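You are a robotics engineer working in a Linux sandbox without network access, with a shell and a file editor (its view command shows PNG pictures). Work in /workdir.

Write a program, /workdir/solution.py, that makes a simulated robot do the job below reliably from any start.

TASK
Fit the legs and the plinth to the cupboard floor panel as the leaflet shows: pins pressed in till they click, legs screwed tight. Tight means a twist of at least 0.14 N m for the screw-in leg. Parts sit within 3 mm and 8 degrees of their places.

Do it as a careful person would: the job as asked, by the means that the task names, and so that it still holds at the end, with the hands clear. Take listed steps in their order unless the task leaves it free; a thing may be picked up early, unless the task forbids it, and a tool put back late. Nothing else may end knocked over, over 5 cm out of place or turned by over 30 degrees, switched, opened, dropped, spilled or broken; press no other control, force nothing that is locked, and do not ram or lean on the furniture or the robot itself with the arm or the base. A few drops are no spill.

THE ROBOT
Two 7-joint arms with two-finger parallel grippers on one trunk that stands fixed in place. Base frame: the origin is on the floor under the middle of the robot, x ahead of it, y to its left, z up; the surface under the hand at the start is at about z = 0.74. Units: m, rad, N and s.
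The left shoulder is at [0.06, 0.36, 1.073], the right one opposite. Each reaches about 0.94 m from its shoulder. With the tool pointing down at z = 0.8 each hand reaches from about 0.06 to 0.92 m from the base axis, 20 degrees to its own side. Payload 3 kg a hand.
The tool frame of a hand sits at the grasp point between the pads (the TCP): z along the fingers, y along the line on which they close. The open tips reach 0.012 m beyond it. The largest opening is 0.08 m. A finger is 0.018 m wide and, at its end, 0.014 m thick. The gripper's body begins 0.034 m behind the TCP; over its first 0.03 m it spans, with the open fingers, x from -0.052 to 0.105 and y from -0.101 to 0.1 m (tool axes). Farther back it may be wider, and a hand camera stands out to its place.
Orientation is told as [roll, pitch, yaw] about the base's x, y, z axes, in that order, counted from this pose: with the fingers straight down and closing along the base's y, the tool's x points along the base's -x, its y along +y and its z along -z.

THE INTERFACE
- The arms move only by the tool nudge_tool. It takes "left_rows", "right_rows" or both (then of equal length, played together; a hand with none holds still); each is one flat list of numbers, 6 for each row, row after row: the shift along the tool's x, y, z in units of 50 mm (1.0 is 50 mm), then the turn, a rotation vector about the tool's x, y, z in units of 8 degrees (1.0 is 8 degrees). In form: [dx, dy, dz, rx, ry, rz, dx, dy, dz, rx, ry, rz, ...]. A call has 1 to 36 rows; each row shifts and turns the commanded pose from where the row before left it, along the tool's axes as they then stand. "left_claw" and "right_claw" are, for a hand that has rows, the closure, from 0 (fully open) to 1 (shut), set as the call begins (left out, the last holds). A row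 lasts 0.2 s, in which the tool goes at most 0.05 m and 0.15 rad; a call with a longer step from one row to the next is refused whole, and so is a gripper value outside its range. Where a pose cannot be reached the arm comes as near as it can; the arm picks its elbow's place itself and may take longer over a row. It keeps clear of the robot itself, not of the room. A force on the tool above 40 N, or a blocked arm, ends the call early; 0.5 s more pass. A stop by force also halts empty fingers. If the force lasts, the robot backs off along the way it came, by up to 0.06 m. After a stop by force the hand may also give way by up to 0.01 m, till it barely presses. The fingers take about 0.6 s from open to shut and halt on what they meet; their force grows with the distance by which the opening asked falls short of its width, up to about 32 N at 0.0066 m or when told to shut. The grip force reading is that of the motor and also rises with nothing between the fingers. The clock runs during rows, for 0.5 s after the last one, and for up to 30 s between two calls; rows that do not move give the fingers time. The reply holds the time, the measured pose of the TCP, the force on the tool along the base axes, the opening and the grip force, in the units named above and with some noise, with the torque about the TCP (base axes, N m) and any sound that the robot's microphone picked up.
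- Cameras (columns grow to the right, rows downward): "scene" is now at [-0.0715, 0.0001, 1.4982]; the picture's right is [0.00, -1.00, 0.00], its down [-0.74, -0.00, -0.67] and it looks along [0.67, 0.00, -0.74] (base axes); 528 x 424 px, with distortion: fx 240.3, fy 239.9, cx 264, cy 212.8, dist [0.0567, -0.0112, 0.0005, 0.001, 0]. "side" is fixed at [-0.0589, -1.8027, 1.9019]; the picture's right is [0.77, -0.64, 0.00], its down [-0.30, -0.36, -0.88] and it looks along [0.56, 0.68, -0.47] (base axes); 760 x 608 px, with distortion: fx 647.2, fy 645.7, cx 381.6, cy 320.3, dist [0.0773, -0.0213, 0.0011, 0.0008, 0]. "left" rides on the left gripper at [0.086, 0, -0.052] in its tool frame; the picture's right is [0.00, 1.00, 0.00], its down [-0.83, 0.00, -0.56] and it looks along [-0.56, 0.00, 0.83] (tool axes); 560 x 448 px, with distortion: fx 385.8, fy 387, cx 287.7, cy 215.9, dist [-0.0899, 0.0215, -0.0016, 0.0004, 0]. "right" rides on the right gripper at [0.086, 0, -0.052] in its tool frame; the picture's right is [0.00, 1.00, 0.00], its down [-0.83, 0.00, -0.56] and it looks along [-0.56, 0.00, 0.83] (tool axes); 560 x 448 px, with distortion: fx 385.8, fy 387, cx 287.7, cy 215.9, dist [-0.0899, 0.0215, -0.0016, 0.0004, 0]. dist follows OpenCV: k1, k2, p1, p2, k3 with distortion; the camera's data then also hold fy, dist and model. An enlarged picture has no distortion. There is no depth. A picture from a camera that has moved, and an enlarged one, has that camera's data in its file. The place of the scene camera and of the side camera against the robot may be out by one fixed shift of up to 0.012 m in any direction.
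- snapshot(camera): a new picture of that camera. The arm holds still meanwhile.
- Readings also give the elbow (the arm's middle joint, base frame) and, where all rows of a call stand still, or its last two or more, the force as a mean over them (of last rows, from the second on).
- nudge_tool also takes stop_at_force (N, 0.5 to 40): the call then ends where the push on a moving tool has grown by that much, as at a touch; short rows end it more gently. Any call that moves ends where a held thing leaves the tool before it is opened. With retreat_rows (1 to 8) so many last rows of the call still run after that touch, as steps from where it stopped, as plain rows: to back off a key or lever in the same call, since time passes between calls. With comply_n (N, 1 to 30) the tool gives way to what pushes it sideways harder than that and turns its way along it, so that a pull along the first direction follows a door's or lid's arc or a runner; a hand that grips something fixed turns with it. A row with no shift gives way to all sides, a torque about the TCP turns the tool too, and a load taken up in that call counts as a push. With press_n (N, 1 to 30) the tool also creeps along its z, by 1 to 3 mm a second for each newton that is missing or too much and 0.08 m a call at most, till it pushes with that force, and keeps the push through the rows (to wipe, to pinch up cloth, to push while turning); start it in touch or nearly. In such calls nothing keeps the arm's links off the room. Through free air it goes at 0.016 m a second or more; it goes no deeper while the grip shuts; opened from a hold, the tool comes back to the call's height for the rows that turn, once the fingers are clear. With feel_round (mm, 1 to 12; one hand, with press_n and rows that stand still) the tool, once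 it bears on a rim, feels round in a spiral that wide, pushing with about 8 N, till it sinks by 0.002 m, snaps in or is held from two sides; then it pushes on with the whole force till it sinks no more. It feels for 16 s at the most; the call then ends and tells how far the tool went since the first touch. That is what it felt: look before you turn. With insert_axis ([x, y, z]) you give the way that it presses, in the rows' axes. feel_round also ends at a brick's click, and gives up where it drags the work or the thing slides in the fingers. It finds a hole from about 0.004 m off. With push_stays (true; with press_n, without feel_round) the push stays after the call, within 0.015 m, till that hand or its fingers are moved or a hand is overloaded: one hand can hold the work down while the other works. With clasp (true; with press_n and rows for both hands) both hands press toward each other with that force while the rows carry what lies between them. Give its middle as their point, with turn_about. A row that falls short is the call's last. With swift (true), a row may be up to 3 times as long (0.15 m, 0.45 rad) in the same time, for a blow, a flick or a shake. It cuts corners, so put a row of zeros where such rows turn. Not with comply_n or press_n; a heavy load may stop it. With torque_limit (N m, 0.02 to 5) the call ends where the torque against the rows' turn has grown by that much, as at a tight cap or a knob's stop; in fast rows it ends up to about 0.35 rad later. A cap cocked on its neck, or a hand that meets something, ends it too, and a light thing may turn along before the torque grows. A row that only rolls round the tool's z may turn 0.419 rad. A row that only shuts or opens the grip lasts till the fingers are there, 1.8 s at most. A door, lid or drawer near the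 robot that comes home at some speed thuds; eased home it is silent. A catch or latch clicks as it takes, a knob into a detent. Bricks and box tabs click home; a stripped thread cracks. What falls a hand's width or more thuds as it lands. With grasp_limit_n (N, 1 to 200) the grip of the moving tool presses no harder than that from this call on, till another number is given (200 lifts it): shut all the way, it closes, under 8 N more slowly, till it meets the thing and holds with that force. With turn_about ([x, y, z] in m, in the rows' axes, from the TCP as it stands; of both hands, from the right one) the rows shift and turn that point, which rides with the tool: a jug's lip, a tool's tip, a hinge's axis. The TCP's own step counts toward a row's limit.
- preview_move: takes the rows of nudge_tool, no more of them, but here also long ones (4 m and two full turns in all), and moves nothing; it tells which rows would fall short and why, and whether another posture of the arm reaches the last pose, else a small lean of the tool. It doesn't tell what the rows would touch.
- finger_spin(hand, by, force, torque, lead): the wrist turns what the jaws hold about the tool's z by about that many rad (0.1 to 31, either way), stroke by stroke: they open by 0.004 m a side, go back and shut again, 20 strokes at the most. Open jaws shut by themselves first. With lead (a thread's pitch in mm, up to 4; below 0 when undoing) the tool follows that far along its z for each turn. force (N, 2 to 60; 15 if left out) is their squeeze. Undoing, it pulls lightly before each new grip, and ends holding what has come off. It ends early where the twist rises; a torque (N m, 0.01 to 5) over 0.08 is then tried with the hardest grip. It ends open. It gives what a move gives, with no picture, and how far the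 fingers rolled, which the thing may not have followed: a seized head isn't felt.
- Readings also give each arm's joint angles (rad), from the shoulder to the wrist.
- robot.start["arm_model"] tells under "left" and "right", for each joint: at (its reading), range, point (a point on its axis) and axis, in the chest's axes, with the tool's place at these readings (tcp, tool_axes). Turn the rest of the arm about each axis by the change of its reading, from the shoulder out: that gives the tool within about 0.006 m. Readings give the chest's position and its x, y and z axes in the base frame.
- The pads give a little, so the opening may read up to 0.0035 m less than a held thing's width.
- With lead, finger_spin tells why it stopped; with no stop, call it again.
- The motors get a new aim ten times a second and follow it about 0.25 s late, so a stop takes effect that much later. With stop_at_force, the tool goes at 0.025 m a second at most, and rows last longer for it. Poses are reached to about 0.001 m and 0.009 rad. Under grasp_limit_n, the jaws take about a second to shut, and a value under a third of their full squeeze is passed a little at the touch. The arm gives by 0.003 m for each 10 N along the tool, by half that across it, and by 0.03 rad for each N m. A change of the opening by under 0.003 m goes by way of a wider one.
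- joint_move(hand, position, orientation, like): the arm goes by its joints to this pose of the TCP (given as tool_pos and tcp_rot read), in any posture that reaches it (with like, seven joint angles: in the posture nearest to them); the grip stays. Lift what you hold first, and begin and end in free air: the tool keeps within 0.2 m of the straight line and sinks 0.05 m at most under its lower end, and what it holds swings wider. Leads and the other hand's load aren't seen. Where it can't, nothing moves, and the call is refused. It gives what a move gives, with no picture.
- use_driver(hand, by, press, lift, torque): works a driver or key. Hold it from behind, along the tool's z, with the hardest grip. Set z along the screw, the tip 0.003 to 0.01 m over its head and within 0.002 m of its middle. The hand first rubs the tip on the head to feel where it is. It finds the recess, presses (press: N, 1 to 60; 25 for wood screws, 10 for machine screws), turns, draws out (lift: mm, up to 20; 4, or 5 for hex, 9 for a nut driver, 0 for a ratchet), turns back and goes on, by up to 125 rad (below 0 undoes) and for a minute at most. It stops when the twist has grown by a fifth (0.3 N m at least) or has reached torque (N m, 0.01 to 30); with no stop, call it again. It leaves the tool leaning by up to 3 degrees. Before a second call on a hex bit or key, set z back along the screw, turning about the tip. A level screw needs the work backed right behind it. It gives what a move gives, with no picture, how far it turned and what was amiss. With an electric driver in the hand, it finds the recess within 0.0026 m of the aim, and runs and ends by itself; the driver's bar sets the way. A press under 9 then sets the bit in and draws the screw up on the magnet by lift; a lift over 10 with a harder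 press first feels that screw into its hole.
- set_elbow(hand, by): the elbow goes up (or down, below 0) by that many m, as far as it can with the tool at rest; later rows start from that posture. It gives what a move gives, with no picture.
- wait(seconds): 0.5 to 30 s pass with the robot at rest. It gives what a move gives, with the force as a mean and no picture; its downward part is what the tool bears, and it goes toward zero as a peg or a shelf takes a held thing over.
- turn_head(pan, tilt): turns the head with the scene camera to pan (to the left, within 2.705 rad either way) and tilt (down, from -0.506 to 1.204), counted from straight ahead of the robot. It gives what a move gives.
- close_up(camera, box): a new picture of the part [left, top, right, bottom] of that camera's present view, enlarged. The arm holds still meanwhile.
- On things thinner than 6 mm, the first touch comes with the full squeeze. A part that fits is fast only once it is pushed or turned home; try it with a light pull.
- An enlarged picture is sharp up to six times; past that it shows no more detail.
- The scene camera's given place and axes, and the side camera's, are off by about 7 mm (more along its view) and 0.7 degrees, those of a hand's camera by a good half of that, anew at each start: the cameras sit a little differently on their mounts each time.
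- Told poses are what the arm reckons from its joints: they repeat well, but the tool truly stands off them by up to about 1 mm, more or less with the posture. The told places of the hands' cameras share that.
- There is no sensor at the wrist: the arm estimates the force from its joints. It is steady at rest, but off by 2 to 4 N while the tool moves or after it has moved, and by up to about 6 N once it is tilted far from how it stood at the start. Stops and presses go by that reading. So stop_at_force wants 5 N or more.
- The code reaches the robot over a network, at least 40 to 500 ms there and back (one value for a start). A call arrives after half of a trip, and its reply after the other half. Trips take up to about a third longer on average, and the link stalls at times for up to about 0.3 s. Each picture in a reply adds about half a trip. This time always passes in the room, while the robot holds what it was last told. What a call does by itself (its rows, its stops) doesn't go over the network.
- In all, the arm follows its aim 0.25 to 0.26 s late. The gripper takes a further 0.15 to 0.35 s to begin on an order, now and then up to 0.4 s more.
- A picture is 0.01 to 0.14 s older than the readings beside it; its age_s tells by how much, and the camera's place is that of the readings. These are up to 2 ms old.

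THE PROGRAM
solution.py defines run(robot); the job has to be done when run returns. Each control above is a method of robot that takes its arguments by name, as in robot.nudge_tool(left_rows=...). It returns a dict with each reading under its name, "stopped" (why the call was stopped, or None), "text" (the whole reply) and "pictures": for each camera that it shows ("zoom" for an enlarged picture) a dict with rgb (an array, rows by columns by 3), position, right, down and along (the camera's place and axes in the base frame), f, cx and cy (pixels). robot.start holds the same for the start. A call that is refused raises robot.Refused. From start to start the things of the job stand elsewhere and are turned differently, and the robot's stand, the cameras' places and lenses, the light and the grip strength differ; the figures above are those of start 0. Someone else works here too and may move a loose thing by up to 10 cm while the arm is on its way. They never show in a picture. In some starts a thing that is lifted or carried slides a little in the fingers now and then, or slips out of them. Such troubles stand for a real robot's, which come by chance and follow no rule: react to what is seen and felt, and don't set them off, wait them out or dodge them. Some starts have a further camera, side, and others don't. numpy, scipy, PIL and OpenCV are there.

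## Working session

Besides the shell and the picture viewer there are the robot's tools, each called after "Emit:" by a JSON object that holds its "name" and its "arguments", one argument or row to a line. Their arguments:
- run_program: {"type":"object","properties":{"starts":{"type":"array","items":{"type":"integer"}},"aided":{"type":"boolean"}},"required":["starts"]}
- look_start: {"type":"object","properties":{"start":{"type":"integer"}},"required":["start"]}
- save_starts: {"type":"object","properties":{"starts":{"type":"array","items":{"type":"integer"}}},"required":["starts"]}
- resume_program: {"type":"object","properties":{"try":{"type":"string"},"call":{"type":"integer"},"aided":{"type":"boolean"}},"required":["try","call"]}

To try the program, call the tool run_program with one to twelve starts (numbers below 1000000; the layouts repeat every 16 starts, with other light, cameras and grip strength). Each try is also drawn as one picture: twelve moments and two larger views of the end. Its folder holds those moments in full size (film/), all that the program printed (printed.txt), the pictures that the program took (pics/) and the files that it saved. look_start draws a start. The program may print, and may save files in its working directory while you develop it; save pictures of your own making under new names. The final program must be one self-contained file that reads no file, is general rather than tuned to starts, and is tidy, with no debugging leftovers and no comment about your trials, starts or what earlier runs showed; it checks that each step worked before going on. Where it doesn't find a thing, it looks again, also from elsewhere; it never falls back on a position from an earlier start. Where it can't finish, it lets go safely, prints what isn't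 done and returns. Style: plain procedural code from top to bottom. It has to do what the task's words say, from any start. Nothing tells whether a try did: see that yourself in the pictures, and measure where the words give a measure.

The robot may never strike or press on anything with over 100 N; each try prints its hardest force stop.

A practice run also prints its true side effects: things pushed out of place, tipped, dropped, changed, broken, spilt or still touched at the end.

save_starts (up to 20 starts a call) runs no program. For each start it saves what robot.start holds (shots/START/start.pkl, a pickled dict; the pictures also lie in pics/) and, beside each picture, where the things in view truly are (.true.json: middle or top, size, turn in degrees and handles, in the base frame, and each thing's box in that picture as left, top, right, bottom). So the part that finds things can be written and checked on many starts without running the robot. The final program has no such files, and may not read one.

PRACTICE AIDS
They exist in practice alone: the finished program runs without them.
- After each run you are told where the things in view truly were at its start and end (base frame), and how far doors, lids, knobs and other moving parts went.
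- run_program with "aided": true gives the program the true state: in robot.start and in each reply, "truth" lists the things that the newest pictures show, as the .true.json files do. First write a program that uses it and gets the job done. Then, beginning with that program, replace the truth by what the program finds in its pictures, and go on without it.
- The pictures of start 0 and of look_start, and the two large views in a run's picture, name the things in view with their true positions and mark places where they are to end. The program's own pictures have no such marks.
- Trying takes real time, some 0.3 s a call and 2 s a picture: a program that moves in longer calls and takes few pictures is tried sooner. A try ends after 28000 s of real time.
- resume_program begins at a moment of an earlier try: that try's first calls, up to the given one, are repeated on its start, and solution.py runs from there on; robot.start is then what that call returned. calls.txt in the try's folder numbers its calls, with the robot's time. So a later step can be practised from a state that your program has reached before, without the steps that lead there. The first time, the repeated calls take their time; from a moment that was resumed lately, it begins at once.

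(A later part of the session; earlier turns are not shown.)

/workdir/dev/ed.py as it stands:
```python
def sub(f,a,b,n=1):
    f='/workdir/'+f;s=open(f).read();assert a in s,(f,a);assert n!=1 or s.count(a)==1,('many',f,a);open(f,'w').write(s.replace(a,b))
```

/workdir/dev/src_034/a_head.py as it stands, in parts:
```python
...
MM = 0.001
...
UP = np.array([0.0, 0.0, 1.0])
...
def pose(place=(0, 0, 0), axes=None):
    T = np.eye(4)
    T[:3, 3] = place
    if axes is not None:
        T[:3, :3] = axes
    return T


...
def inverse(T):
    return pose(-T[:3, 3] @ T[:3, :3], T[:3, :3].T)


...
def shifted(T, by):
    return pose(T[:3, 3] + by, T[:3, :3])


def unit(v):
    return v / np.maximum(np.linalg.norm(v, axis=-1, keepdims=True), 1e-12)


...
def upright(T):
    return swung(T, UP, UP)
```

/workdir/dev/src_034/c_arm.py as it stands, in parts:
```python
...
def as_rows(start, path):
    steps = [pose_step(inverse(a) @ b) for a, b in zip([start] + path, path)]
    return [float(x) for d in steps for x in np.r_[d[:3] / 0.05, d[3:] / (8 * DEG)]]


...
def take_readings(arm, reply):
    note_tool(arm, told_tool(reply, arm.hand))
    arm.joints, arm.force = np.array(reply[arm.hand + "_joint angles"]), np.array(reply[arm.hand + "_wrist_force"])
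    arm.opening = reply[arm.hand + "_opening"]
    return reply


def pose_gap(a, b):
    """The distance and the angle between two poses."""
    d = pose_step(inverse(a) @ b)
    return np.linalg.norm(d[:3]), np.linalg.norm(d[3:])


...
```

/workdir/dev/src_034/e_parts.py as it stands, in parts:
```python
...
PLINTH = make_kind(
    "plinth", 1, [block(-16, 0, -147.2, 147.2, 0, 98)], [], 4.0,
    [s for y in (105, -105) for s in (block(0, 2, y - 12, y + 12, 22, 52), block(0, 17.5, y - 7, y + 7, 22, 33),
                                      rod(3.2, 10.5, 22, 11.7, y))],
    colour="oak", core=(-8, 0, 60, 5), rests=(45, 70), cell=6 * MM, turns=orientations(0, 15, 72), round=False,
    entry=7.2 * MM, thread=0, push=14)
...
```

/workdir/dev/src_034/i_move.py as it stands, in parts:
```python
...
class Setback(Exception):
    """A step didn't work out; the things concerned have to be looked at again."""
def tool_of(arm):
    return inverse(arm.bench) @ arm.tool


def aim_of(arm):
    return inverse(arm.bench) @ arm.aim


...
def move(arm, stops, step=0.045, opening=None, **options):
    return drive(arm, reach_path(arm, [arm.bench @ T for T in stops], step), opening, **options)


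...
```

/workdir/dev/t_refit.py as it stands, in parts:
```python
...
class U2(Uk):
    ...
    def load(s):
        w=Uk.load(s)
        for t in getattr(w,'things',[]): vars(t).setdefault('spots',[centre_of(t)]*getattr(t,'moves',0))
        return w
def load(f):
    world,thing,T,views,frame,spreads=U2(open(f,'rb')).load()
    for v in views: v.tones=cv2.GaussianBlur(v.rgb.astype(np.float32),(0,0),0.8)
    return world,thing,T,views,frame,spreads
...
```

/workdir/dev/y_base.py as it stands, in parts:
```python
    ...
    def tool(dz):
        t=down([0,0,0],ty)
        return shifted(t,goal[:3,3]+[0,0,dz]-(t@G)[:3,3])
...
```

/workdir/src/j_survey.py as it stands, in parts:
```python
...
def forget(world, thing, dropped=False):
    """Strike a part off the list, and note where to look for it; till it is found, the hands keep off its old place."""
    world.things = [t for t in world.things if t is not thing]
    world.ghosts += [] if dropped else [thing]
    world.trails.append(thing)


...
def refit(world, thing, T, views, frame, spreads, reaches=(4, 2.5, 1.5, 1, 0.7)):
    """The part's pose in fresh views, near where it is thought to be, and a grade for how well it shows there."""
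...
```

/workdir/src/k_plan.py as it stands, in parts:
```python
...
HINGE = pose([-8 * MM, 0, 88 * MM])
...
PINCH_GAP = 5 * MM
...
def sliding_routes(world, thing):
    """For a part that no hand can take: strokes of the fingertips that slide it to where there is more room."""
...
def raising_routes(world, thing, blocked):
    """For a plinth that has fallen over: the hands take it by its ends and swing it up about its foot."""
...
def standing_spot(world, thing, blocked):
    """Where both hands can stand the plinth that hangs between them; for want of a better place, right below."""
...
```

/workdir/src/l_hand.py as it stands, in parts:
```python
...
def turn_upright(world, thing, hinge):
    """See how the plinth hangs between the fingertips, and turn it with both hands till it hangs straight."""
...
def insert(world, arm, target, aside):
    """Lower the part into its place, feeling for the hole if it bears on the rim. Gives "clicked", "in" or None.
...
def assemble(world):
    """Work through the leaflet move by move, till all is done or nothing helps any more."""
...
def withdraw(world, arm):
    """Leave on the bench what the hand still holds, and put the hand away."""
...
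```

```bash
cd /workdir && head -90 runs/036_start76/log.txt | cut -c1-260; sed -n 1,146p src/c_arm.py | sed -n 60,146p
```

```text
STATE 641
ROUTE slide plinth (-175.4,-20.0,-6.9 t70.9 y0.3) left (-107.0,144.4,28.6 t45.0 y-112.3) -> (-98.1,-185.4,37.2 t30.0 y117.8) c1.9 cpu 17
    #642 1954s l nudge_ rows=19 claw=1.0 (-110.3,181.5,109.3 t44.8 y-112.1) F [ 1.1 -0.4 -1.2] o0.0  J[0.   0.34 0.12 2.25 1.19 0.79 0.43] low 242/242
UNWIND right [-0.4  0.7  1.2  1.5 -0.7  1.3 -1.8]
    #644 1956s r nudge_ rows=2 (-27.8,-94.4,340.5 t0.3 y-29.9) F [ 1.  -0.8  0.2] o80.0  
    #645 1960s r joint_ position=[0.58, -0.25, 1.12] orientation=[0, 0, 0] like=[0.12885701873768501, -0.08160188860049176, 0.0775020131292533, 2.0370125459105854, 0.006787538567388313, 1.185971456493228, 0.2033854403763804] (-111.1,-280.3,361.1 t0.3 y179.9) F
    #646 1965s r nudge_ rows=16 claw=1.0 (-81.7,-207.1,126.3 t29.7 y118.2) F [1.  0.5 1. ] o0.0  J[0.02 0.5  0.21 1.87 0.37 1.1  1.03] low 280/281
  refit plinth grade 0.85 (-175.6,-19.9,-7.5 t71.1 y0.7) moved [-0.2  0.2 -0.8  0.1  0.2  0.1]
    #648 1968s l nudge_ rows=5 (-109.6,181.1,59.9 t44.9 y-111.9) F [ 2.5 -0.2 -0.6] o0.0  J[-0.    0.47  0.13  2.21  1.26  0.75  0.34] low 197/197
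    #649 1970s l nudge_ rows=2 (-109.6,181.1,60.0 t44.9 y-111.9) F [ 2.8 -0.2 -0.6] o0.0  J[-0.    0.46  0.13  2.21  1.26  0.75  0.34] low 198/197
    #650 1971s l nudge_ rows=2 (-110.8,181.1,60.0 t44.9 y-111.7) F [ 2.6 -0.1 -0.6] o0.0  J[-0.    0.46  0.13  2.22  1.26  0.75  0.33] low 197/197
    #651 1974s l nudge_ rows=6 stop_at_force=7 (-107.7,149.8,27.5 t44.9 y-111.7) F [ 1.7  0.5 -1.2] o0.0  J[0.03 0.56 0.17 2.16 1.33 0.69 0.29] low 166/167
    #652 1976s r nudge_ rows=5 (-80.6,-206.3,75.0 t29.8 y117.7) F [ 0.3 -1.8  2. ] o0.0  J[0.03 0.6  0.2  1.86 0.38 1.02 1.  ] low 230/231
    #653 1977s r nudge_ rows=2 (-81.7,-206.4,75.3 t29.8 y117.7) F [ 1.  -1.7  2. ] o0.0  J[0.03 0.6  0.2  1.87 0.38 1.02 1.  ] low 230/231
    #654 1980s r nudge_ rows=6 stop_at_force=7 (-97.5,-190.1,36.3 t30.2 y117.9) F [-1.5 -0.7 -0.1] o0.0  J[0.04 0.65 0.21 1.9  0.4  0.92 0.99] low 191/193
    #655 1986s l nudge_ clasp=True press_n=8 rows=25 right_rows=25 (-189.9,142.7,211.2 t44.6 y-111.3) F [ 1.8  7.8 -3. ] o0.0  J[ 0.04 -0.08  0.19  2.52  1.19  0.82  0.64] low 335/334
       r (-179.7,-183.9,219.2 t29.8 y117.9) F [ 0.5 -7.1 -2.9]
  refit plinth grade 0.29 (-92.9,-15.0,196.1 t70.8 y-0.3) moved [ 5.1  1.9  0.9  1.8 19.2 -0.5]
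  refit plinth grade 0.38 (-91.8,-15.8,196.4 t69.1 y-2.6) moved [ 7.9  2.6  0.6  0.8 10.9 -1.2]
  refit plinth grade 0.33 (-92.9,-18.1,186.4 t65.2 y3.4) moved [ 4.1  3.2 -0.1 -1.1  4.9  1.3]
  refit plinth grade 0.39 (-101.4,-15.1,177.2 t56.7 y-1.5) moved [ 4.7  2.7  4.7  1.3  3.3 -1.1]
  refit plinth grade 0.32 (-109.0,-16.2,164.7 t48.7 y0.1) moved [ 1.6  3.2  4.9  0.3  1.3 -0.2]
  refit plinth grade 0.35 (-116.3,-21.0,151.4 t41.3 y0.9) moved [-2.2  0.5  1.7 -1.1 -1.3  0.3]
  refit plinth grade 0.44 (-128.3,-20.2,144.1 t32.8 y0.3) moved [-3.8  0.3  3.7 -0.4 -2.8 -0.1]
  refit plinth grade 0.38 (-138.2,-19.5,134.2 t19.5 y0.6) moved [ 3.   0.6  1.1 -0.   0.5  0.2]
  refit plinth grade 0.27 (-160.7,-21.7,122.4 t2.2 y0.3) moved [ 5.2 -2.6 -3.3  0.7  7.9 -0.2]
  refit plinth grade 0.27 (-170.5,-17.7,119.9 t4.0 y0.3) moved [ 5.   1.  -4.1  1.   3.8 -0.2]
  refit plinth grade 0.74 (-206.3,-19.9,127.1 t24.0 y0.1) moved [ 0.1  0.7 -1.7 -0.1 14.  -0.3]
  refit plinth grade 0.76 (-206.7,-19.7,127.8 t24.0 y0.3) moved [-0.2  0.6 -1.   0.1  4.  -0.1]
  refit plinth grade 0.74 (-215.0,-20.0,132.2 t29.3 y-0.2) moved [-1.4  0.9 -0.2 -0.2 -0.7 -0.5]
  refit plinth grade 0.57 (-220.6,-16.9,138.4 t31.4 y4.2) moved [-6.5 -0.1  1.4  2.  -8.7  3.4]
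  refit plinth grade 0.41 (-242.4,-20.5,154.2 t58.0 y-2.6) moved [ 7.2  0.8  1.2 -0.3  8.  -1.6]
  refit plinth grade 0.44 (-252.2,-19.5,166.1 t68.6 y3.1) moved [8.  0.9 0.4 0.3 8.5 0.9]
  refit plinth grade 0.36 (-257.2,-20.2,177.6 t73.6 y-12.2) moved [ 3.   0.4  1.6  0.4  3.6 -3.6]
  refit plinth grade 0.42 (-262.0,-20.7,187.6 t79.5 y1.7) moved [ 0.9  0.2  0.5 -0.  -0.5  0.2]
  refit plinth grade 0.47 (-266.2,-22.0,221.9 t78.2 y176.8) moved [ 0.7 -0.6 -0.9 -0.2 11.8  0.8]
    #658 1993s l nudge_ clasp=True press_n=8 rows=7 right_rows=7 (-189.8,142.7,206.3 t51.4 y-126.7) F [ 1.5  9.1 -1.7] o0.0  J[ 0.09 -0.12  0.22  2.62  1.69  0.62 -0.02] low 321/321
       r (-183.1,-184.0,217.5 t20.7 y126.2) F [ 0.9 -8.2 -0.9]
  refit plinth grade 0.37 (-92.5,-16.7,218.6 t86.2 y-21.0) moved [ 5.1 -0.2  2.7  1.9  3.9 -1.6]
  refit plinth grade 0.36 (-91.7,-18.0,207.2 t80.5 y1.5) moved [ 2.1  0.8  2.1  0.2 -0.5  0.2]
  refit plinth grade 0.28 (-94.6,-17.8,191.7 t71.6 y2.3) moved [-0.5  2.   2.4 -0.4 -1.6  0.6]
  refit plinth grade 0.39 (-106.2,-22.1,173.6 t58.2 y1.9) moved [-2.  -0.8  6.9 -1.3  1.9  0.9]
  refit plinth grade 0.31 (-107.3,-20.4,162.2 t48.2 y-0.6) moved [ 2.6 -0.3  2.3 -0.5  1.8 -0.6]
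  refit plinth grade 0.40 (-115.0,-19.2,145.7 t35.6 y1.6) moved [ 4.9  0.1 -2.6 -0.   4.4  1. ]
  refit plinth grade 0.40 (-131.5,-16.8,126.4 t20.2 y0.4) moved [ 5.1  0.5 -8.9  1.4  9.9 -0. ]
  refit plinth grade 0.43 (-135.7,-17.0,122.4 t16.8 y0.3) moved [  6.4   0.7 -10.    1.2   3.2   0. ]
  refit plinth grade 0.90 (-167.0,-19.9,123.6 t2.1 y0.3) moved [-0.2 -0.1 -0.2 -0.1  7.9 -0. ]
  refit plinth grade 0.90 (-167.0,-19.9,123.7 t2.2 y0.3) moved [-0.2 -0.1 -0.1 -0.1 -2.2 -0. ]
  refit plinth grade 0.90 (-167.0,-19.9,123.5 t2.1 y0.3) moved [  0.   -0.1  -0.3  -0.1 -12.1  -0. ]
  refit plinth grade 0.49 (-206.2,-20.1,134.8 t16.5 y-1.7) moved [-13.7   2.    5.6  -1.3  -3.6  -2. ]
  refit plinth grade 0.57 (-216.2,-18.9,132.7 t36.1 y3.3) moved [7.8 0.4 1.2 0.3 6.1 2.5]
  refit plinth grade 0.57 (-221.3,-20.8,137.5 t37.2 y-0.5) moved [ 2.2 -0.4  3.1 -0.3 -2.8 -0.6]
  refit plinth grade 0.41 (-245.0,-18.3,155.0 t54.7 y-0.4) moved [-0.6  1.9  0.8 -0.1  4.7 -0.4]
  refit plinth grade 0.51 (-245.0,-19.3,155.1 t55.0 y-0.5) moved [-0.2  1.   0.9 -0.1 -5.  -0.5]
  refit plinth grade 0.52 (-254.6,-18.7,167.2 t65.3 y-0.1) moved [ 0.2  1.5  0.1 -0.  -4.7 -0.2]
  refit plinth grade 0.66 (-267.5,-21.8,206.1 t88.8 y172.6) moved [-0.9 -1.5 -1.1 -0.1 11.2  0.2]
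  refit plinth grade 0.78 (-268.3,-18.6,212.5 t85.2 y-171.7) moved [-1.7  0.2 -1.8  0.9  4.8 -0.7]
    #661 2007s l nudge_ clasp=True press_n=8 rows=28 right_rows=28 (142.3,-120.0,123.8 t47.3 y-124.4) F [ 2.7 -0.1  0.4] o2.3 heard: thud, thud | stops so far: 1, the hardest at 45 N | stopped in row 28 (left hand): the force on the tool passed its limit at 45
       r (145.3,-358.8,106.5 t21.0 y125.8) F [ 3.5 -0.9 -0.6]
    #662 2009s l nudge_ clasp=True press_n=8 rows=5 right_rows=5 (142.9,-122.0,121.9 t46.3 y-124.3) F [ 5.   7.9 16. ] o0.0 stops so far: 1, the hardest at 45 N J[0.47 1.33 0.02 0.63 0.81 0.7  1.11] low 185/184
       r (144.4,-349.2,93.8 t21.0 y125.8) F [ 0.  -1.4  0. ]
    #663 2011s l nudge_ rows=4 (142.3,-117.1,122.2 t46.8 y-123.8) F [ 3.4  2.2 13.9] o0.0 stops so far: 1, the hardest at 45 N J[0.46 1.28 0.03 0.71 0.84 0.67 1.07] low 186/185
    #664 2013s r nudge_ rows=4 (144.2,-359.1,92.4 t21.0 y125.8) F [0.8 0.5 2.3] o0.0 stops so far: 1, the hardest at 45 N 
FORGET plinth (159.2,-240.0,-17.2 t0.0 y0.0)
SETBACK the plinth had fallen over
    #665 2014s r wait seconds=0.5 (144.2,-359.0,92.5 t21.0 y125.8) F [ 0.6 -0.4  2.3] o0.0 stops so far: 1, the hardest at 45 N 
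    #666 2017s l nudge_ rows=6 (129.4,-87.3,141.5 t48.1 y-124.8) F [ 1.3  1.2 -0.2] o0.0 stops so far: 1, the hardest at 45 N J[0.4  1.06 0.1  1.05 0.93 0.56 0.88] low 212/211
    #667 2018s r wait seconds=0.5 (144.5,-359.2,92.2 t21.0 y125.8) F [1.6 0.5 0.9] o0.0 stops so far: 1, the hardest at 45 N 
    #668 2020s r nudge_ rows=6 (144.8,-375.4,134.2 t21.0 y125.8) F [ 0.3 -1.2 -0.5] o0.0 stops so far: 1, the hardest at 45 N 
    #669 2026s l nudge_ rows=20 (-341.8,390.6,290.6 t0.2 y-179.9) F [ 0.5 -0.3  0. ] o0.0 stops so far: 1, the hardest at 45 N 
    #670 2030s r nudge_ rows=11 claw=0.0 (63.7,-142.7,308.6 t3.1 y134.7) F [0.  0.6 1.2] o80.0 stops so far: 1, the hardest at 45 N 
    #672 2033s r nudge_ rows=6 claw=0.0 (41.7,-171.1,307.7 t3.0 y150.0) F [-1.4  1.9  1.5] o80.0 stops so far: 1, the hardest at 45 N 
    #674 2038s r nudge_ rows=18 claw=0.0 (124.6,-371.7,308.1 t3.2 y-104.8) F [0.3 0.7 0.4] o80.0 stops so far: 1, the hardest at 45 N 
STOCK False 
    #676 2044s r nudge_ rows=11 claw=0.0 (27.8,-315.7,300.3 t0.1 y-150.0) F [ 0.5 -2.1  0.3] o80.0 stops so far: 1, the hardest at 45 N 
    #678 2051s r nudge_ rows=25 claw=0.0 (158.1,-251.6,336.2 t29.0 y74.9) F [-2.4  0.  -0.9] o80.0 stops so far: 1, the hardest at 45 N J[0.06 0.81 0.01 0.87 0.49 1.31 1.81] low 431/430
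    #680 2059s r nudge_ rows=31 claw=0.0 (119.3,-387.3,301.9 t0.3 y-105.2) F [-1.3  0.4  1.1] o80.0 stops so far: 1, the hardest at 45 N 
STOCK False 
STATE 681
ROUTE none []
    #682 2068s r nudge_ rows=15 (-338.8,-451.9,289.6 t0.2 y-179.5) F [0.  2.6 0.6] o80.0 stops so far: 1, the hardest at 45 N 
    #683 2073s l nudge_ rows=17 claw=0.0 (-2.5,51.3,330.2 t25.0 y105.0) F [ 1.3 -0.1 -0.6] o79.8 stops so far: 1, the hardest at 45 N 
    #685 2077s l nudge_ rows=13 claw=0.0 (4.1,75.9,203.4 t0.2 y59.9) F [ 1.2  1.4 -0.9] o79.8 stops so far: 1, the hardest at 45 N 
    #687 2082s l nudge_ rows=13 claw=0.0 (-97.4,68.0,203.3 t0.3 y130.0) F [ 1.7  0.8 -1.3] o79.8 stops so far: 1, the hardest at 45 N 
    #689 2087s l nudge_ rows=16 claw=0.0 (-108.1,-57.1,203.8 t0.2 y-139.9) F [ 2.1 -0.2  0.1] o79.8 stops so far: 1, the hardest at 45 N 
    #691 2096s l nudge_ rows=36 claw=0.0 (32.6,-51.6,203.7 t0.1 y-35.1) F [ 1.6  0.2 -0.1] o79.8 stops so far: 1, the hardest at 45 N 
    #693 2105s l nudge_ rows=36 claw=0.0 (-91.8,22.6,236.4 t32.2 y-156.0) F [ 2.2  0.5 -2. ] o79.8 stops so far: 1, the hardest at 45 N J[0.17 0.46 0.24 1.66 0.4  1.33 0.71] low 382/383
    #694 2107s l nudge_ rows=5 claw=0.0 (-99.3,27.3,238.1 t33.9 y-140.2) F [ 2.2  0.9 -2. ] o79.8 stops so far: 1, the hardest at 45 N J[0.18 0.44 0.21 1.68 0.44 1.34 0.92] low 381/383
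    #696 2115s l nudge_ rows=30 claw=0.0 (155.6,273.1,240.4 t20.8 y70.0) F [2.7 0.2 0.5] o79.8 stops so far: 1, the hardest at 45 N 
    #698 2122s l nudge_ rows=23 claw=0.0 (98.8,251.5,235.4 t11.8 y-170.2) F [ 1.2  0.9 -1.1] o79.8 stops so far: 1, the hardest at 45 N 
    """Joint angles (elbow up, wrist not flipped) for many tool poses, and how easy each is: below 0 it is too hard."""
    low, high = arm.limits.T
    swing = bearing(arm, tools) - bearing(arm, arm.tool_at)
    roll = lean_and_yaw(tools)[1] - lean_and_yaw(arm.tool_at)[1] - swing
    joints = np.tile(arm.at, (len(tools), 1))
    joints[:, 0] += np.sign(arm.axes[0, 2]) * swing
    middle = (low[6] + high[6]) / 2
    joints[:, 6] = middle + wrapped(joints[:, 6] + np.sign(arm.axes[6, 2]) * roll - middle)
    give = np.array([1, 1, 0.25, 1, 1, 1, 1])
    for _ in range(22):
        now, places, axes = forward(arm, joints)
        error = np.c_[tools[:, :3, 3] - now[:, :3, 3],
                      0.3 * Rotation.from_matrix(tools[:, :3, :3] @ now[:, :3, :3].transpose(0, 2, 1)).as_rotvec()]
        J = np.concatenate([np.cross(axes, now[:, None, :3, 3] - places), 0.3 * axes], axis=2) * give[:, None]
        change = give * (J @ np.linalg.solve(J.transpose(0, 2, 1) @ J + 2e-4 * np.eye(6), error[..., None]))[..., 0]
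        joints = joints + change / np.maximum(abs(change).max(axis=1, keepdims=True) / 0.4, 1)
        joints[:, 3] = np.clip(joints[:, 3], 0.55, high[3] + 0.2)
    ease = np.minimum(joints - low, high - joints).min(axis=1) - 0.12
    ease = np.min([ease, joints[:, 3] - 0.72, joints[:, 5]], axis=0)
    return joints, np.where(np.linalg.norm(error, axis=1) < 1 * MM, ease, -1.0)


def reach_path(arm, stops, step=0.045):
    """Tool poses from the present aim through the stops, resting at each and rolling as the wrist's range allows."""
    tools = np.array([arm.aim] + list(stops))
    leans, yaws = lean_and_yaw(tools)
    rolls = np.r_[arm.joints[6], solve_joints(arm, tools[1:])[0][:, 6]] * np.sign(arm.axes[6, 2])
    path = []
    for i in range(len(stops)):
        yaw = wrapped(yaws[i + 1] - yaws[i])
        if abs(yaw) > 0.5:
            expected = rolls[i + 1] - rolls[i] + bearing(arm, tools[i + 1]) - bearing(arm, tools[i])
            yaw = expected + wrapped(yaw - expected)
        shift, lean = tools[i + 1, :3, 3] - tools[i, :3, 3], leans[i + 1] - leans[i]
        count = int(max(np.linalg.norm(shift) / step, (abs(yaw) + np.linalg.norm(lean)) / 0.14)) + 1
        for s in np.arange(1, count + 1) / count:
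            path.append(step_pose(np.r_[tools[i, :3, 3] + s * shift, leans[i] + s * lean])
                        @ turn(2, yaws[i] + s * yaw) @ DOWNWARD)
        if i + 1 < len(stops) and count > 1:
            path.append(path[-1])
    return path


def as_rows(start, path):
    steps = [pose_step(inverse(a) @ b) for a, b in zip([start] + path, path)]
    return [float(x) for d in steps for x in np.r_[d[:3] / 0.05, d[3:] / (8 * DEG)]]


def note_tool(arm, tool):
    arm.tool = tool
    if arm.held:
        arm.held.pose = inverse(arm.bench) @ tool @ arm.grip


def take_readings(arm, reply):
    note_tool(arm, told_tool(reply, arm.hand))
    arm.joints, arm.force = np.array(reply[arm.hand + "_joint angles"]), np.array(reply[arm.hand + "_wrist_force"])
    arm.opening = reply[arm.hand + "_opening"]
    return reply


def pose_gap(a, b):
    """The distance and the angle between two poses."""
    d = pose_step(inverse(a) @ b)
    return np.linalg.norm(d[:3]), np.linalg.norm(d[3:])


def follow(arm, path, claw=None, **options):
    """Send the tool along a path (told base frame) and keep track of the pose that the robot is left aiming at."""
    if claw is not None:
        options[arm.hand + "_claw"] = float(np.clip(claw, 0, 1))
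    for k in range(0, len(path), 36):
        part = path[k:k + 36]
        reply = take_readings(arm, arm.robot.nudge_tool(**{arm.hand + "_rows": as_rows(arm.aim, part)}, **options))
        if "now the measured one" in reply["text"] or "out of reach" in reply["text"]:
            arm.aim = arm.tool
        elif reply["stopped"]:
            way = unit(part[-1][:3, 3] - arm.aim[:3, 3])
            nearest = min([arm.aim] + part, key=lambda T: pose_gap(T, arm.tool)[0])
            arm.aim = shifted(nearest, way * (way @ (arm.tool[:3, 3] - nearest[:3, 3])))
        else:
            arm.aim = part[-1]
            continue
        break
    return reply
```

```bash
cd /workdir && cat dev/ed.py && cat > /tmp/e1.py <<'EOF'
import sys; sys.path.insert(0,'/workdir/dev')
from ed import sub
sub('l_hand', '''def clasp(world, frames, step):
    """Press both hands toward each other, and move them as a frame between them moves through these poses."""
''', '''def span(world):
    return pose_gap(*(tool_of(arm) for arm in world.arms))[0]


def clasp(world, frames, step, force=13):
    """Press both hands toward each other, and move them as a frame between them moves through these poses."""
''')
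sub('l_hand', '''    for part in (path[k:k + 36] for k in range(0, len(path), 36)):
        aims = {arm.hand: [arm.bench @ T @ inverse(frames[0]) @ aim_of(arm) for T in part] for arm in world.arms}
        rows = {arm.hand + "_rows": as_rows(arm.aim, aims[arm.hand]) for arm in world.arms}
        reply, frames = world.robot.nudge_tool(clasp=True, press_n=8, **rows), part[-1:]
        for arm in world.arms:
            take_readings(arm, reply)
            arm.aim = aims[arm.hand][-1]
''', '''    narrowest = span(world) - 2 * PINCH_GAP - 8 * MM
    for part in (path[k:k + 12] for k in range(0, len(path), 12)):
        aims = {arm.hand: [arm.bench @ T @ inverse(frames[0]) @ aim_of(arm) for T in part] for arm in world.arms}
        rows = {arm.hand + "_rows": as_rows(arm.aim, aims[arm.hand]) for arm in world.arms}
        reply, frames = world.robot.nudge_tool(clasp=True, press_n=force, **rows), part[-1:]
        for arm in world.arms:
            take_readings(arm, reply)
            arm.aim = aims[arm.hand][-1]
        if reply["stopped"] or span(world) < narrowest:
            raise Setback("the hands have lost their hold of the plinth")
''')
sub('l_hand', '''for lean in range(-90, 91, 10)]
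        fits = [refit(world, thing, T, views, T @ HINGE, (2, 2, 2, 0.7, 8, 0.7), (8, 6, 4, 2.5, 1.5, 1)) for T in starts]
''', '''for lean in range(-50, 51, 10)]
        fits = [refit(world, thing, T, views, T @ HINGE, (2, 2, 2, 0.7, 8, 0.7), (8, 6, 4, 2.5, 1)) for T in starts]
''')
sub('l_hand', '''        clasp(world, [hinge, upright(hinge), upright(hinge)], 0.02)
''', '''        clasp(world, [hinge, upright(hinge), upright(hinge)], 0.012)
''')
sub('l_hand', '''    clasp(world, route.arc[:1] * 10 + route.arc, 0.02)
    turn_upright(world, thing, moved @ route.arc[-1])
    spot = standing_spot(world, thing, route.blocked)
    over = [shifted(spot, height * UP) for height in (thing.pose[2, 3] - spot[2, 3], 12 * MM, -2.5 * MM)]
    clasp(world, [thing.pose] + over[:2], 0.02)
    clasp(world, over[1:] + over[2:], 0.004)
    for arm, other in (world.arms, world.arms[::-1]):
        move(arm, [shifted(aim_of(arm), 2 * PINCH_GAP * unit(arm.tool[:3, 3] - other.tool[:3, 3]))], 0.003)
    thing.pose = spot
    forget(world, thing)
    raise Setback("the plinth had fallen over")
''', '''    try:
        clasp(world, route.arc[:1] * 11 + route.arc, 0.012, 9)
        turn_upright(world, thing, moved @ route.arc[-1])
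        spot = standing_spot(world, thing, route.blocked)
        over = [shifted(spot, height * UP) for height in (thing.pose[2, 3] - spot[2, 3], 12 * MM, -2.5 * MM)]
        clasp(world, [thing.pose] + over[:2], 0.007)
        clasp(world, over[1:] + over[2:], 0.003)
        thing.pose = spot
    finally:
        for arm, other in (world.arms, world.arms[::-1]):
            move(arm, [shifted(aim_of(arm), 2 * PINCH_GAP * unit(arm.tool[:3, 3] - other.tool[:3, 3]))], 0.003)
        forget(world, thing)
    raise Setback("the plinth had fallen over")
''')
sub('k_plan', '''    costs += 6 * (1 - spots.poses[:, :3, 1] @ thing.pose[:3, 1])
''', '''    costs += 6 * (1 - spots.poses[:, :3, 1] @ thing.pose[:3, 1])
    costs += 30 * np.linalg.norm(spots.poses[:, :2, 3] - thing.pose[:2, 3], axis=1)
''')
sub('k_plan', '''    found = found or [route for t in things
                      for route in (raising_routes(world, t, blocked) if t.kind is PLINTH else sliding_routes(world, t))]
''', '''    for thing in [] if found else things:
        found += raising_routes(world, thing, blocked) if thing.kind is PLINTH else sliding_routes(world, thing)
''')
EOF
python /tmp/e1.py && ./build.sh && awk 'length>120{print FILENAME": "FNR}' src/*.py; cat src/j_survey.py; cat dev/t_raise.py
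```

```text
def sub(f,a,b,n=1):
    f='/workdir/'+f;s=open(f).read();assert a in s,(f,a);assert n!=1 or s.count(a)==1,('many',f,a);open(f,'w').write(s.replace(a,b))
# ---------------------------------------------------------------- keeping track of the parts

def find_bench(world):
    """Look for the panel on the table in front of the robot; it gives the bench frame."""
    for x, y in ((0.6, 0.05), (0.6, 0.25), (0.6, -0.15), (0.45, 0.05), (0.72, 0.05)):
        for arm in world.arms:
            arm.bench = pose([x, y, 0.74 - TABLE])
        for view in look(world, world.arms[:1], np.zeros(3), 0.42, -100 * DEG, 0):
            T, fit = locate_panel(view, 0.0)
            if fit > 0.6:
                for arm in world.arms:
                    arm.bench = arm.bench @ T
                return
    raise Setback("the panel isn't to be seen")


def survey(world, twist=0):
    """Views of the whole bench; each hand takes the panel and its own side, from all round."""
    views = []
    for arm, side in zip(world.arms, (1, -1)):
        stations = [(0, 40 * side, 420, -100 * side, 0)]
        stations += [(-40 * side, 0, 310, yaw, 34) for yaw in (-160, -90, 0, 90)[::side]]
        stations += [(-130, 0, 330, 0, 0) if side > 0 else (210, 0, 330, -160, 0)]
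        stations += [(150, 260 * side, 330, yaw, 22) for yaw in (-150, -30, 90)]
        stations += [(-100, 260 * side, 330, yaw, 22) for yaw in (90, -30, -150)]
        for x, y, distance, yaw, lean in stations:
            views += look(world, [arm], np.array([x, y, 0]) * MM, distance * MM, yaw * DEG + twist, lean * DEG)
    return views


def missing(world, kind):
    return kind.count - sum(t.kind is kind for t in world.things)


def take_stock(world, views, area=WORK_AREA):
    """Add the missing parts that these views show. Tells whether all are known now."""
    for kinds in ([PLINTH], [LEG, SOCKET], [CLIP], [PIN]):
        found = find_parts(world, kinds, views, area) if views and any(missing(world, k) for k in kinds) else []
        if views and not found and kinds[0] is PLINTH and missing(world, PLINTH):
            found = find_fallen_plinth(world, views, area)
        for kind in kinds:
            world.things += [t for t in found if t.kind is kind][:missing(world, kind)]
    world.ghosts = [g for g in world.ghosts if missing(world, g.kind) and not any(
        t.kind is g.kind and np.linalg.norm(centre_of(t) - centre_of(g)) < t.kind.radius for t in world.things)]
    return not any(missing(world, kind) for kind in KINDS)


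def forget(world, thing, dropped=False):
    """Strike a part off the list, and note where to look for it; till it is found, the hands keep off its old place."""
    world.things = [t for t in world.things if t is not thing]
    world.ghosts += [] if dropped else [thing]
    world.trails.append(thing)


def believed(world, thing):
    """Whether the part has been missed at its place before and was found there all the same: it just shows badly."""
    return any(np.linalg.norm(centre_of(thing) - place) < 4 * MM for place in world.missed)


def review(world, views):
    """Forget the loose parts that near views should show, but don't."""
    for thing in [t for t in world.things if not t.fitted and all(t is not arm.held for arm in world.arms)]:
        place, others = centre_of(thing), [t for t in world.things if t is not thing]
        near = [v for v in views if np.linalg.norm(v.camera[:3, 3] - place) < 0.4]
        windows = windows_on(place, max(1.6 * thing.kind.radius, 40 * MM), thing.kind.colour, near, others)
        alike, shown = likeness(thing.kind, thing.pose, windows) if windows else (0, 0)
        if shown > 0.5 and alike < 0.3 and not believed(world, thing):
            world.missed.append(place)
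            forget(world, thing)


def search(world):
    """Look from several sides for the parts that have been lost sight of."""
    while world.trails:
        place, views = np.clip(centre_of(world.trails[0]), WORK_AREA.lo, WORK_AREA.hi) * [1, 1, 0], []
        reach = 0.12 + world.trails[0].kind.radius
        area = Record(lo=np.maximum(place - reach, WORK_AREA.lo), hi=np.minimum(place + reach, WORK_AREA.hi))
        for ways in (((-150, 22), (-30, 22), (90, 22)), ((30, 34), (-90, 5), (150, 34))):
            for yaw, lean in ways:
                views += look(world, world.arms, place, 0.15 + reach, yaw * DEG, lean * DEG)
            review(world, views)
            if take_stock(world, views, area):
                world.trails = []
                return
        world.trails = [t for t in world.trails[1:] if missing(world, t.kind)]


def refit(world, thing, T, views, frame, spreads, reaches=(4, 2.5, 1.5, 1, 0.7)):
    """The part's pose in fresh views, near where it is thought to be, and a grade for how well it shows there."""
    kind, viewers = thing.kind, [v.arm for v in views]
    others = [t for t in world.things if t is not thing]
    others += [Record(kind=hand_shape(a.opening), pose=tool_of(a)) for a in world.arms
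               if not a.resting and any(a is not viewer for viewer in viewers)]
    screens = screens_near(others, carry(T, kind.middle), kind.radius)
    T, edges = fit_pose(kind, T, views, reaches, screens, firmness(T, frame, spreads))
    windows = windows_on(carry(T, kind.middle), max(1.6 * kind.radius, 30 * MM), kind.colour, views[-1:], others)
    alike, shown = likeness(kind, T, windows) if windows else (0, 0)
    weight = min(shown / 0.3, 1)
    return T, max((edges + weight * alike) / (1 + weight), 0 if kind is PIN else edges - 0.12)


def best_fit(fits, favour):
    """The pose with the best grade; the first is the expected one, and is favoured by that much."""
    return max([(fits[0][0], fits[0][1] + favour)] + fits[1:], key=lambda fit: fit[1])


def confirm(world, thing, T, views):
    """Note the part's exact pose from fresh views; if it isn't there, it has to be looked for."""
    spreads = (3, 3, 0.7, 0.5, 0.5, 5) if T[2, 2] > 0.999 else (3, 3, 1.5, 2, 2, 5)
    T, grade = refit(world, thing, T, views, pose(carry(T, thing.kind.middle)), spreads)
    if grade < (0.4 if believed(world, thing) else 0.5):
        world.missed.append(centre_of(thing))
        forget(world, thing)
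        raise Setback("a %s isn't where it was" % thing.kind.name)
    thing.pose = T
    if grade < 0.75 and thing.kind in (SOCKET, CLIP):
        turned = turned_right(thing.kind, T, views, [t for t in world.things if t is not thing])
        if pose_gap(T, turned)[1] > 12 * DEG and refit(world, thing, turned, views, turned, spreads)[1] > grade + 0.08:
            thing.pose = turned
            raise Setback("a %s lies turned otherwise than it seemed" % thing.kind.name)
    return T


import sys;sys.path.insert(0,'/workdir/dev'); args=sys.argv[1:]; sys.argv=sys.argv[:1]
import t_refit; from t_search import *
def Q(T): return '(c %s up %s long %s)'%(carry(T,[-0.008,0,0.049])*1000,T[:3,2]*100,T[:3,1]*100)
for a in args:
    run,st,lo,hi=a.split(',')
    w=U2(open(f'/workdir/runs/{run}/dbg/state{int(st):03d}.pkl','rb')).load(); views=views_of(run,w,int(lo),int(hi)); w.grasps=grasp_tables()
    w.things=[t for t in w.things if t.kind is not PLINTH]; w.ghosts=[]; t0=time.time()
    print(take_stock(w,views),[(Q(t.pose),round(t.grade,2)) for t in w.things if t.kind is PLINTH],'%.0fs'%(time.time()-t0))
    pickle.dump([t.pose for t in w.things if t.kind is PLINTH],open('/workdir/dev/fallen.pkl','wb'))
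    r=next_route(w,[t for t in w.things if t.kind is PLINTH],GOALS[-1][1])
    if r and r.sliding: print('cost',r.cost,[(P(T),T[:3,2]*100) for _,T in r.stands],'%.0fs'%(time.time()-t0))
    else: print(r and r.cost)Traceback (most recent call last):
  File "/tmp/e1.py", line 3, in <module>
    sub('l_hand', '''def clasp(world, frames, step):
    ~~~^^^^^^^^^^^^^^^^^^^^^^^^^^^^^^^^^^^^^^^^^^^^^
        """Press both hands toward each other, and move them as a frame between them moves through these poses."""
        ^^^^^^^^^^^^^^^^^^^^^^^^^^^^^^^^^^^^^^^^^^^^^^^^^^^^^^^^^^^^^^^^^^^^^^^^^^^^^^^^^^^^^^^^^^^^^^^^^^^^^^^^^^
    ...<5 lines>...
        """Press both hands toward each other, and move them as a frame between them moves through these poses."""
        ^^^^^^^^^^^^^^^^^^^^^^^^^^^^^^^^^^^^^^^^^^^^^^^^^^^^^^^^^^^^^^^^^^^^^^^^^^^^^^^^^^^^^^^^^^^^^^^^^^^^^^^^^^
    ''')
    ^^^^
  File "/workdir/dev/ed.py", line 2, in sub
    f='/workdir/'+f;s=open(f).read();assert a in s,(f,a);assert n!=1 or s.count(a)==1,('many',f,a);open(f,'w').write(s.replace(a,b))
                      ~~~~^^^
FileNotFoundError: [Errno 2] No such file or directory: '/workdir/l_hand'
```

```bash
cd /workdir && sed -i "s/sub('l_hand'/sub('src\/l_hand.py'/; s/sub('k_plan'/sub('src\/k_plan.py'/" /tmp/e1.py && python /tmp/e1.py && ./build.sh && awk 'length>120{print FILENAME": "FNR}' src/*.py
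cat > dev/extra.py <<'EOF'
T=pickle.load(open('/workdir/dev/fallen.pkl','rb'))[0]
t=Record(kind=PLINTH,pose=T,grade=0.8,fitted=False,spots=[]); world.things.append(t); world.ghosts=[]; world.trails=[]
def _no(*a): raise RuntimeError('survey')
globals()['survey']=_no
assemble(world)
for arm in world.arms: withdraw(world, arm)
EOF
```

```text
2459 solution.py
```

Emit:
{"name": "resume_program", "arguments": {
  "try": "034_start76",
  "call": 641
}}

```text
start 76: the program ran to its end; ended at 2141 s after 82 calls; force stops 0; side effects: none; picture: runs/037_start76/film.png
truly, at the start (base frame, m): leg socket middle [0.575, 0.336, 0.767], turned -86.0 degrees; leg socket middle [0.575, 0.247, 0.767], turned -95.0 degrees; leg socket middle [0.683, 0.334, 0.767], turned -93.0 degrees; leg socket middle [0.803, 0.331, 0.762], turned 98.0 degrees; grey ring clip middle [0.929, 0.232, 0.747], turned -118.0 degrees; grey ring clip middle [0.789, 0.257, 0.747], turned 87.0 degrees; short oak plinth middle [0.847, 0.03, 0.789], turned -90.0 degrees; orange locking pin middle [0.542, 0.034, 0.754], turned 24.0 degrees; orange locking pin middle [0.593, -0.144, 0.747], turned -12.0 degrees; orange locking pin middle [0.851, -0.231, 0.754], turned -41.0 degrees; screw-in leg middle [0.56, -0.188, 0.789], turned -90.0 degrees; screw-in leg middle [0.56, -0.275, 0.789], turned -90.0 degrees; screw-in leg middle [0.65, -0.188, 0.789], turned -90.0 degrees; screw-in leg middle [0.65, -0.275, 0.789], turned -90.0 degrees; peg carton middle [0.64, -0.4, 0.753], turned -95.0 degrees; oil bottle middle [0.72, -0.403, 0.753], turned -86.0 degrees
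truly, at the end (base frame, m): leg socket middle [0.64, 0.135, 0.769], turned -90.0 degrees; leg socket middle [0.744, 0.135, 0.769], turned 90.0 degrees; leg socket middle [0.64, -0.075, 0.769], turned -89.0 degrees; leg socket middle [0.743, -0.075, 0.769], turned 89.0 degrees; grey ring clip middle [0.62, -0.075, 0.77], turned -91.0 degrees; grey ring clip middle [0.62, 0.135, 0.77], turned -90.0 degrees; short oak plinth middle [0.581, 0.029, 0.807], turned -90.0 degrees; orange locking pin middle [0.716, -0.075, 0.761], turned -63.0 degrees; orange locking pin middle [0.667, -0.075, 0.762], turned 52.0 degrees; orange locking pin middle [0.667, 0.135, 0.762], turned 52.0 degrees; screw-in leg middle [0.63, -0.076, 0.814], turned 119.0 degrees; screw-in leg middle [0.753, 0.134, 0.814], turned 29.0 degrees; screw-in leg middle [0.63, 0.135, 0.814], turned 93.0 degrees; screw-in leg middle [0.753, -0.075, 0.814], turned 157.0 degrees; repair wax middle [0.56, -0.4, 0.751], turned -82.0 degrees; spares box right front ear middle [0.584, -0.551, 0.741], turned to -0.0 degrees (shut 90.0, open 0.0)
truly, parts that move: spares box right front ear turns from 90 (shut) to 0 (open) degrees: -0 at the start, -0 to -0 on the way, -0 at the end
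Setback: the plinth had fallen over
```

```bash
cd /workdir && grep -v "refit plinth grade 0.[0-5]" runs/037_start76/log.txt | sed -e 's/J\[.*//' | cut -c1-220 | head -80
```

```text
STATE 641
ROUTE slide plinth (-175.4,-20.0,-6.9 t70.9 y0.3) left (-107.0,144.4,28.6 t45.0 y-112.3) -> (-98.1,-185.4,37.2 t30.0 y117.8) c1.9 cpu 17
    #642 1954s l nudge_ rows=19 claw=1.0 (-109.8,181.7,109.7 t45.1 y-112.2) F [ 1.3 -0.4 -1.1] o0.0  
UNWIND right [-0.4  0.7  1.2  1.5 -0.7  1.3 -1.8]
    #644 1956s r nudge_ rows=2 (-27.3,-94.5,340.5 t0.3 y-29.9) F [ 0.7 -1.2 -0.4] o80.0  
    #645 1960s r joint_ position=[0.58, -0.25, 1.12] orientation=[0, 0, 0] like=[0.12885701873768501, -0.08160188860049176, 0.0775020131292533, 2.0370125459105854, 0.006787538567388313, 1.185971456493228, 0.2033854403763
    #646 1965s r nudge_ rows=16 claw=1.0 (-83.1,-205.3,125.7 t30.0 y117.9) F [ 0.4 -0.4  1.9] o0.0  
  refit plinth grade 0.85 (-175.5,-19.9,-7.6 t70.9 y0.6) moved [-0.1  0.1 -0.8  0.   0.   0.1]
    #648 1968s l nudge_ rows=5 (-110.3,181.7,59.0 t45.1 y-112.2) F [ 2.7  0.1 -0.9] o0.0  
    #649 1969s l nudge_ rows=2 (-110.6,181.5,59.6 t44.6 y-112.1) F [ 2.9  0.6 -1. ] o0.0  
    #650 1972s l nudge_ rows=6 stop_at_force=7 (-107.5,149.2,27.3 t44.7 y-111.6) F [ 1.7 -0.4  0. ] o0.0  
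    #651 1974s r nudge_ rows=5 (-82.1,-205.4,75.1 t30.0 y117.9) F [-0.3  1.2  0. ] o0.0  
    #652 1975s r nudge_ rows=2 (-82.2,-205.5,75.2 t30.0 y117.9) F [-0.5  0.2  0.4] o0.0  
    #653 1977s r nudge_ rows=2 (-82.2,-205.5,75.2 t30.0 y117.9) F [-0.5  0.6  0.7] o0.0  
    #654 1978s r nudge_ rows=2 (-81.8,-206.4,75.5 t30.0 y117.9) F [ 0.3 -0.1  0.5] o0.0  
    #655 1981s r nudge_ rows=6 stop_at_force=7 (-97.8,-189.9,37.1 t30.0 y117.9) F [ 0.7 -0.1  1.1] o0.0  
    #656 1984s l nudge_ clasp=True press_n=9 rows=12 right_rows=12 (-108.9,143.4,35.0 t44.7 y-111.5) F [ 0.7  8.1 -3.6] o0.0  
       r (-99.2,-183.2,43.3 t29.9 y117.6) F [ -0.9 -10.8  -3.8]
    #657 1988s l nudge_ clasp=True press_n=9 rows=12 right_rows=12 (-189.3,142.3,111.7 t44.7 y-111.6) F [ 2.4 10.2 -2.4] o0.0  
       r (-180.7,-184.3,119.8 t30.0 y117.9) F [ -0.7 -11.7  -1.4]
    #658 1991s l nudge_ clasp=True press_n=9 rows=9 right_rows=9 (-189.1,141.9,211.0 t44.7 y-111.6) F [ 2.2  7.5 -3.1] o0.0  
       r (-179.4,-184.5,219.1 t30.0 y118.0) F [ 0.6 -8.1 -2.5]
  refit plinth grade 0.76 (-217.4,-20.8,132.5 t32.5 y-0.3) moved [ 1.5 -0.3 -0.7 -0.1 12.5 -0.6]
  refit plinth grade 0.70 (-218.1,-20.5,133.5 t32.7 y0.2) moved [ 0.8 -0.3  0.   0.2  2.7 -0.2]
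  refit plinth grade 0.77 (-226.4,-20.0,140.2 t37.7 y1.0) moved [-2.2 -0.3  1.4  0.5 -2.3  0.5]
    #661 1997s l nudge_ clasp=True press_n=13 rows=12 right_rows=12 (-186.8,142.1,204.6 t55.6 y-129.5) F [ 1.3 12.8 -2.1] o0.0  
       r (-182.4,-182.9,218.7 t22.7 y127.8) F [  0.8 -11.7  -1.5]
    #662 1999s l nudge_ clasp=True press_n=13 rows=3 right_rows=3 (-186.3,142.0,204.1 t58.6 y-131.5) F [ 1.6 13.2 -2.3] o0.0  
       r (-183.6,-183.1,218.0 t25.3 y128.4) F [  1.2 -13.   -1. ]
  refit plinth grade 0.94 (-157.9,-21.1,127.0 t7.7 y0.2) moved [ 0.7  0.1 -2.  -0.7 12.3 -0.5]
  refit plinth grade 0.94 (-158.0,-21.0,127.1 t7.7 y0.2) moved [ 0.9  0.2 -1.7 -0.6  2.3 -0.5]
    #665 2004s l nudge_ clasp=True press_n=13 rows=4 right_rows=4 (-186.7,142.0,206.9 t53.9 y-128.7) F [ 2.2 14.2 -2.4] o0.0  
       r (-182.1,-183.5,217.0 t22.4 y127.4) F [ -1.1 -11.8  -2.2]
  refit plinth grade 0.93 (-169.9,-20.0,124.7 t0.9 y0.2) moved [ 1.1 -0.  -0.6  0.2 10.9 -0. ]
  refit plinth grade 0.84 (-172.5,-19.4,125.8 t1.6 y1.2) moved [-0.7 -0.5  0.8  0.8  1.4  1.1]
  refit plinth grade 0.85 (-172.6,-19.4,125.8 t1.7 y1.3) moved [-0.7 -0.5  0.6  0.7 -8.6  1.1]
  refit plinth grade 0.77 (-173.4,-19.3,125.6 t2.2 y1.3) moved [ -0.7  -0.6   0.3   0.7 -18.    1.3]
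  refit plinth grade 0.61 (-220.8,-18.7,138.4 t38.5 y3.1) moved [5.2 1.5 1.8 0.1 8.5 2.3]
    #668 2014s l nudge_ clasp=True press_n=13 rows=12 right_rows=12 (-179.2,142.8,138.1 t54.7 y-129.6) F [ 2.  12.9 -2.3] o0.0  
       r (-175.7,-182.8,149.8 t22.3 y127.1) F [  0.1 -12.8  -0.5]
    #669 2016s l nudge_ clasp=True press_n=13 rows=9 right_rows=9 (-179.9,142.5,76.3 t54.6 y-129.6) F [ 0.9 13.3 -1.6] o0.0  
       r (-175.4,-183.3,88.2 t22.3 y127.0) F [  0.1 -11.7   0.3]
    #670 2019s l nudge_ clasp=True press_n=13 rows=6 right_rows=6 (-179.0,142.7,63.3 t54.8 y-129.6) F [ 2.  13.7  1.6] o0.0  
       r (-174.9,-182.7,75.6 t22.5 y127.1) F [ -0.4 -12.2   4.3]
    #671 2020s l nudge_ rows=4 (-178.7,147.8,63.2 t54.9 y-130.0) F [1.7 3.7 2. ] o0.0  
    #672 2022s r nudge_ rows=4 (-176.2,-187.5,74.4 t22.6 y127.9) F [-2.1  1.3 -0.9] o0.0  
FORGET plinth (-160.8,-20.0,-17.2 t0.0 y0.0)
SETBACK the plinth had fallen over
    #673 2024s r wait seconds=0.5 (-176.2,-187.5,74.4 t22.6 y127.8) F [-2.2  1.  -1.1] o0.0  
    #674 2026s l nudge_ rows=6 (-198.2,178.2,87.9 t54.7 y-130.0) F [ 0.7  0.1 -0.2] o0.0  
    #675 2028s r wait seconds=0.5 (-176.2,-187.4,74.4 t22.6 y127.9) F [ 0.2  2.1 -1.8] o0.0  
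    #676 2030s r nudge_ rows=6 (-183.0,-203.8,115.8 t22.7 y127.8) F [ 0.1  0.6 -0.1] o0.0  
    #677 2034s r nudge_ rows=14 (-340.5,-450.3,290.7 t0.2 y179.8) F [0.8 1.4 0.8] o0.0  
    #678 2042s l nudge_ rows=36 claw=0.0 (-87.5,28.6,320.4 t11.7 y36.2) F [ 1.7  0.6 -0.5] o80.0  
    #679 2044s l nudge_ rows=4 claw=0.0 (-84.2,24.5,325.0 t12.1 y30.0) F [1.  0.1 0.1] o80.0  
    #681 2050s l nudge_ rows=22 claw=0.0 (-237.0,23.6,325.9 t11.9 y150.2) F [ 2.   0.8 -0.4] o80.0  
    #683 2055s l nudge_ rows=13 (-342.2,389.5,291.4 t0.2 y-179.9) F [ 3.1  0.  -0.3] o80.0  
    #684 2060s r nudge_ rows=17 claw=0.0 (-160.7,-106.6,324.9 t11.9 y-90.0) F [-1.4  0.3  0.5] o79.8  
STOCK True pl(-160.8,-16.7,-18.4 t0.2 y0.1)0.89
STATE 685
ROUTE plinth (-160.8,-16.7,-18.4 t0.2 y0.1) left c0.5 tool (-168.8,-16.7,70.6 t0.0 y90.1) mis0 w16   -> (-111.3,0.0,0.0 t0.0 y0.0) real 121 cpu 32
    #686 2069s r nudge_ rows=17 (-339.9,-449.8,292.7 t0.4 y-179.8) F [0.  1.  2.1] o79.8  
    #687 2074s l nudge_ rows=16 claw=0.71 (-170.2,-17.3,185.0 t0.1 y90.3) F [ 2.7  0.4 -0.5] o23.0  
  refit plinth grade 0.91 (-160.6,-16.7,-18.3 t0.0 y0.0) moved [ 0.1  0.1  0.1 -0.   0.  -0.1]
    #689 2080s l nudge_ rows=6 stop_at_force=12 (-167.9,-16.8,116.6 t0.1 y89.8) F [ 1.3  0.5 -1.2] o23.0  
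  refit plinth grade 0.89 (-160.4,-16.7,-18.3 t0.1 y-0.0) moved [ 0.2  0.   0.  -0.  -0.  -0. ]
    #691 2082s l nudge_ rows=2 (-168.2,-15.8,115.9 t0.1 y89.8) F [ 1.1  0.7 -1.2] o23.0  
    #692 2083s l nudge_ rows=2 (-167.9,-17.0,115.8 t0.1 y89.8) F [ 1.   0.9 -1.2] o23.0  
    #693 2085s l nudge_ rows=2 (-167.9,-16.9,115.8 t0.1 y89.8) F [ 1.1  0.9 -1.3] o23.0  
    #694 2086s l nudge_ rows=2 (-168.9,-15.8,115.8 t0.4 y89.9) F [ 1.1  1.1 -1.3] o23.0  
    #695 2088s l nudge_ rows=4 stop_at_force=9 (-168.2,-16.7,79.0 t0.4 y89.9) F [ 1.1  0.6 -0.8] o23.0  
    #696 2090s l nudge_ rows=2 stop_at_force=9 (-168.6,-16.4,70.5 t0.5 y89.9) F [ 1.5  0.7 -1.5] o23.0  
    #697 2091s l nudge_ rows=1 claw=1.0 (-168.6,-16.5,70.5 t0.1 y89.9) F [ 1.4  0.6 -1.4] o15.9  
    #698 2094s l nudge_ rows=5 stop_at_force=16 (-168.8,-17.1,102.5 t0.1 y89.7) F [ 2.7  0.6 -4.3] o15.9  
    #699 2096s l nudge_ rows=4 (-168.6,-16.4,133.0 t0.1 y89.9) F [ 2.2  0.2 -4.1] o15.9  
  refit plinth grade 0.81 (-159.5,-16.5,43.8 t0.4 y-0.3) moved [ 0.   0.4  0.3  0.  -0.3  0.2]
  refit plinth grade 0.74 (-159.7,-20.9,44.8 t2.8 y-0.8) moved [-0.5  0.2 -0.6 -0.  -2.8  0.7]
  grip [-0.6  8.3 89.1] axis [   0.6    0.  -100. ]
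    #701 2100s l nudge_ rows=10 (-119.8,0.0,135.6 t0.2 y90.3) F [ 1.4 -0.1 -4.2] o15.9  
    #702 2105s r nudge_ rows=22 claw=0.0 (-42.7,-200.9,233.2 t8.9 y-45.0) F [-0.4  0.8  1.3] o79.8  
```

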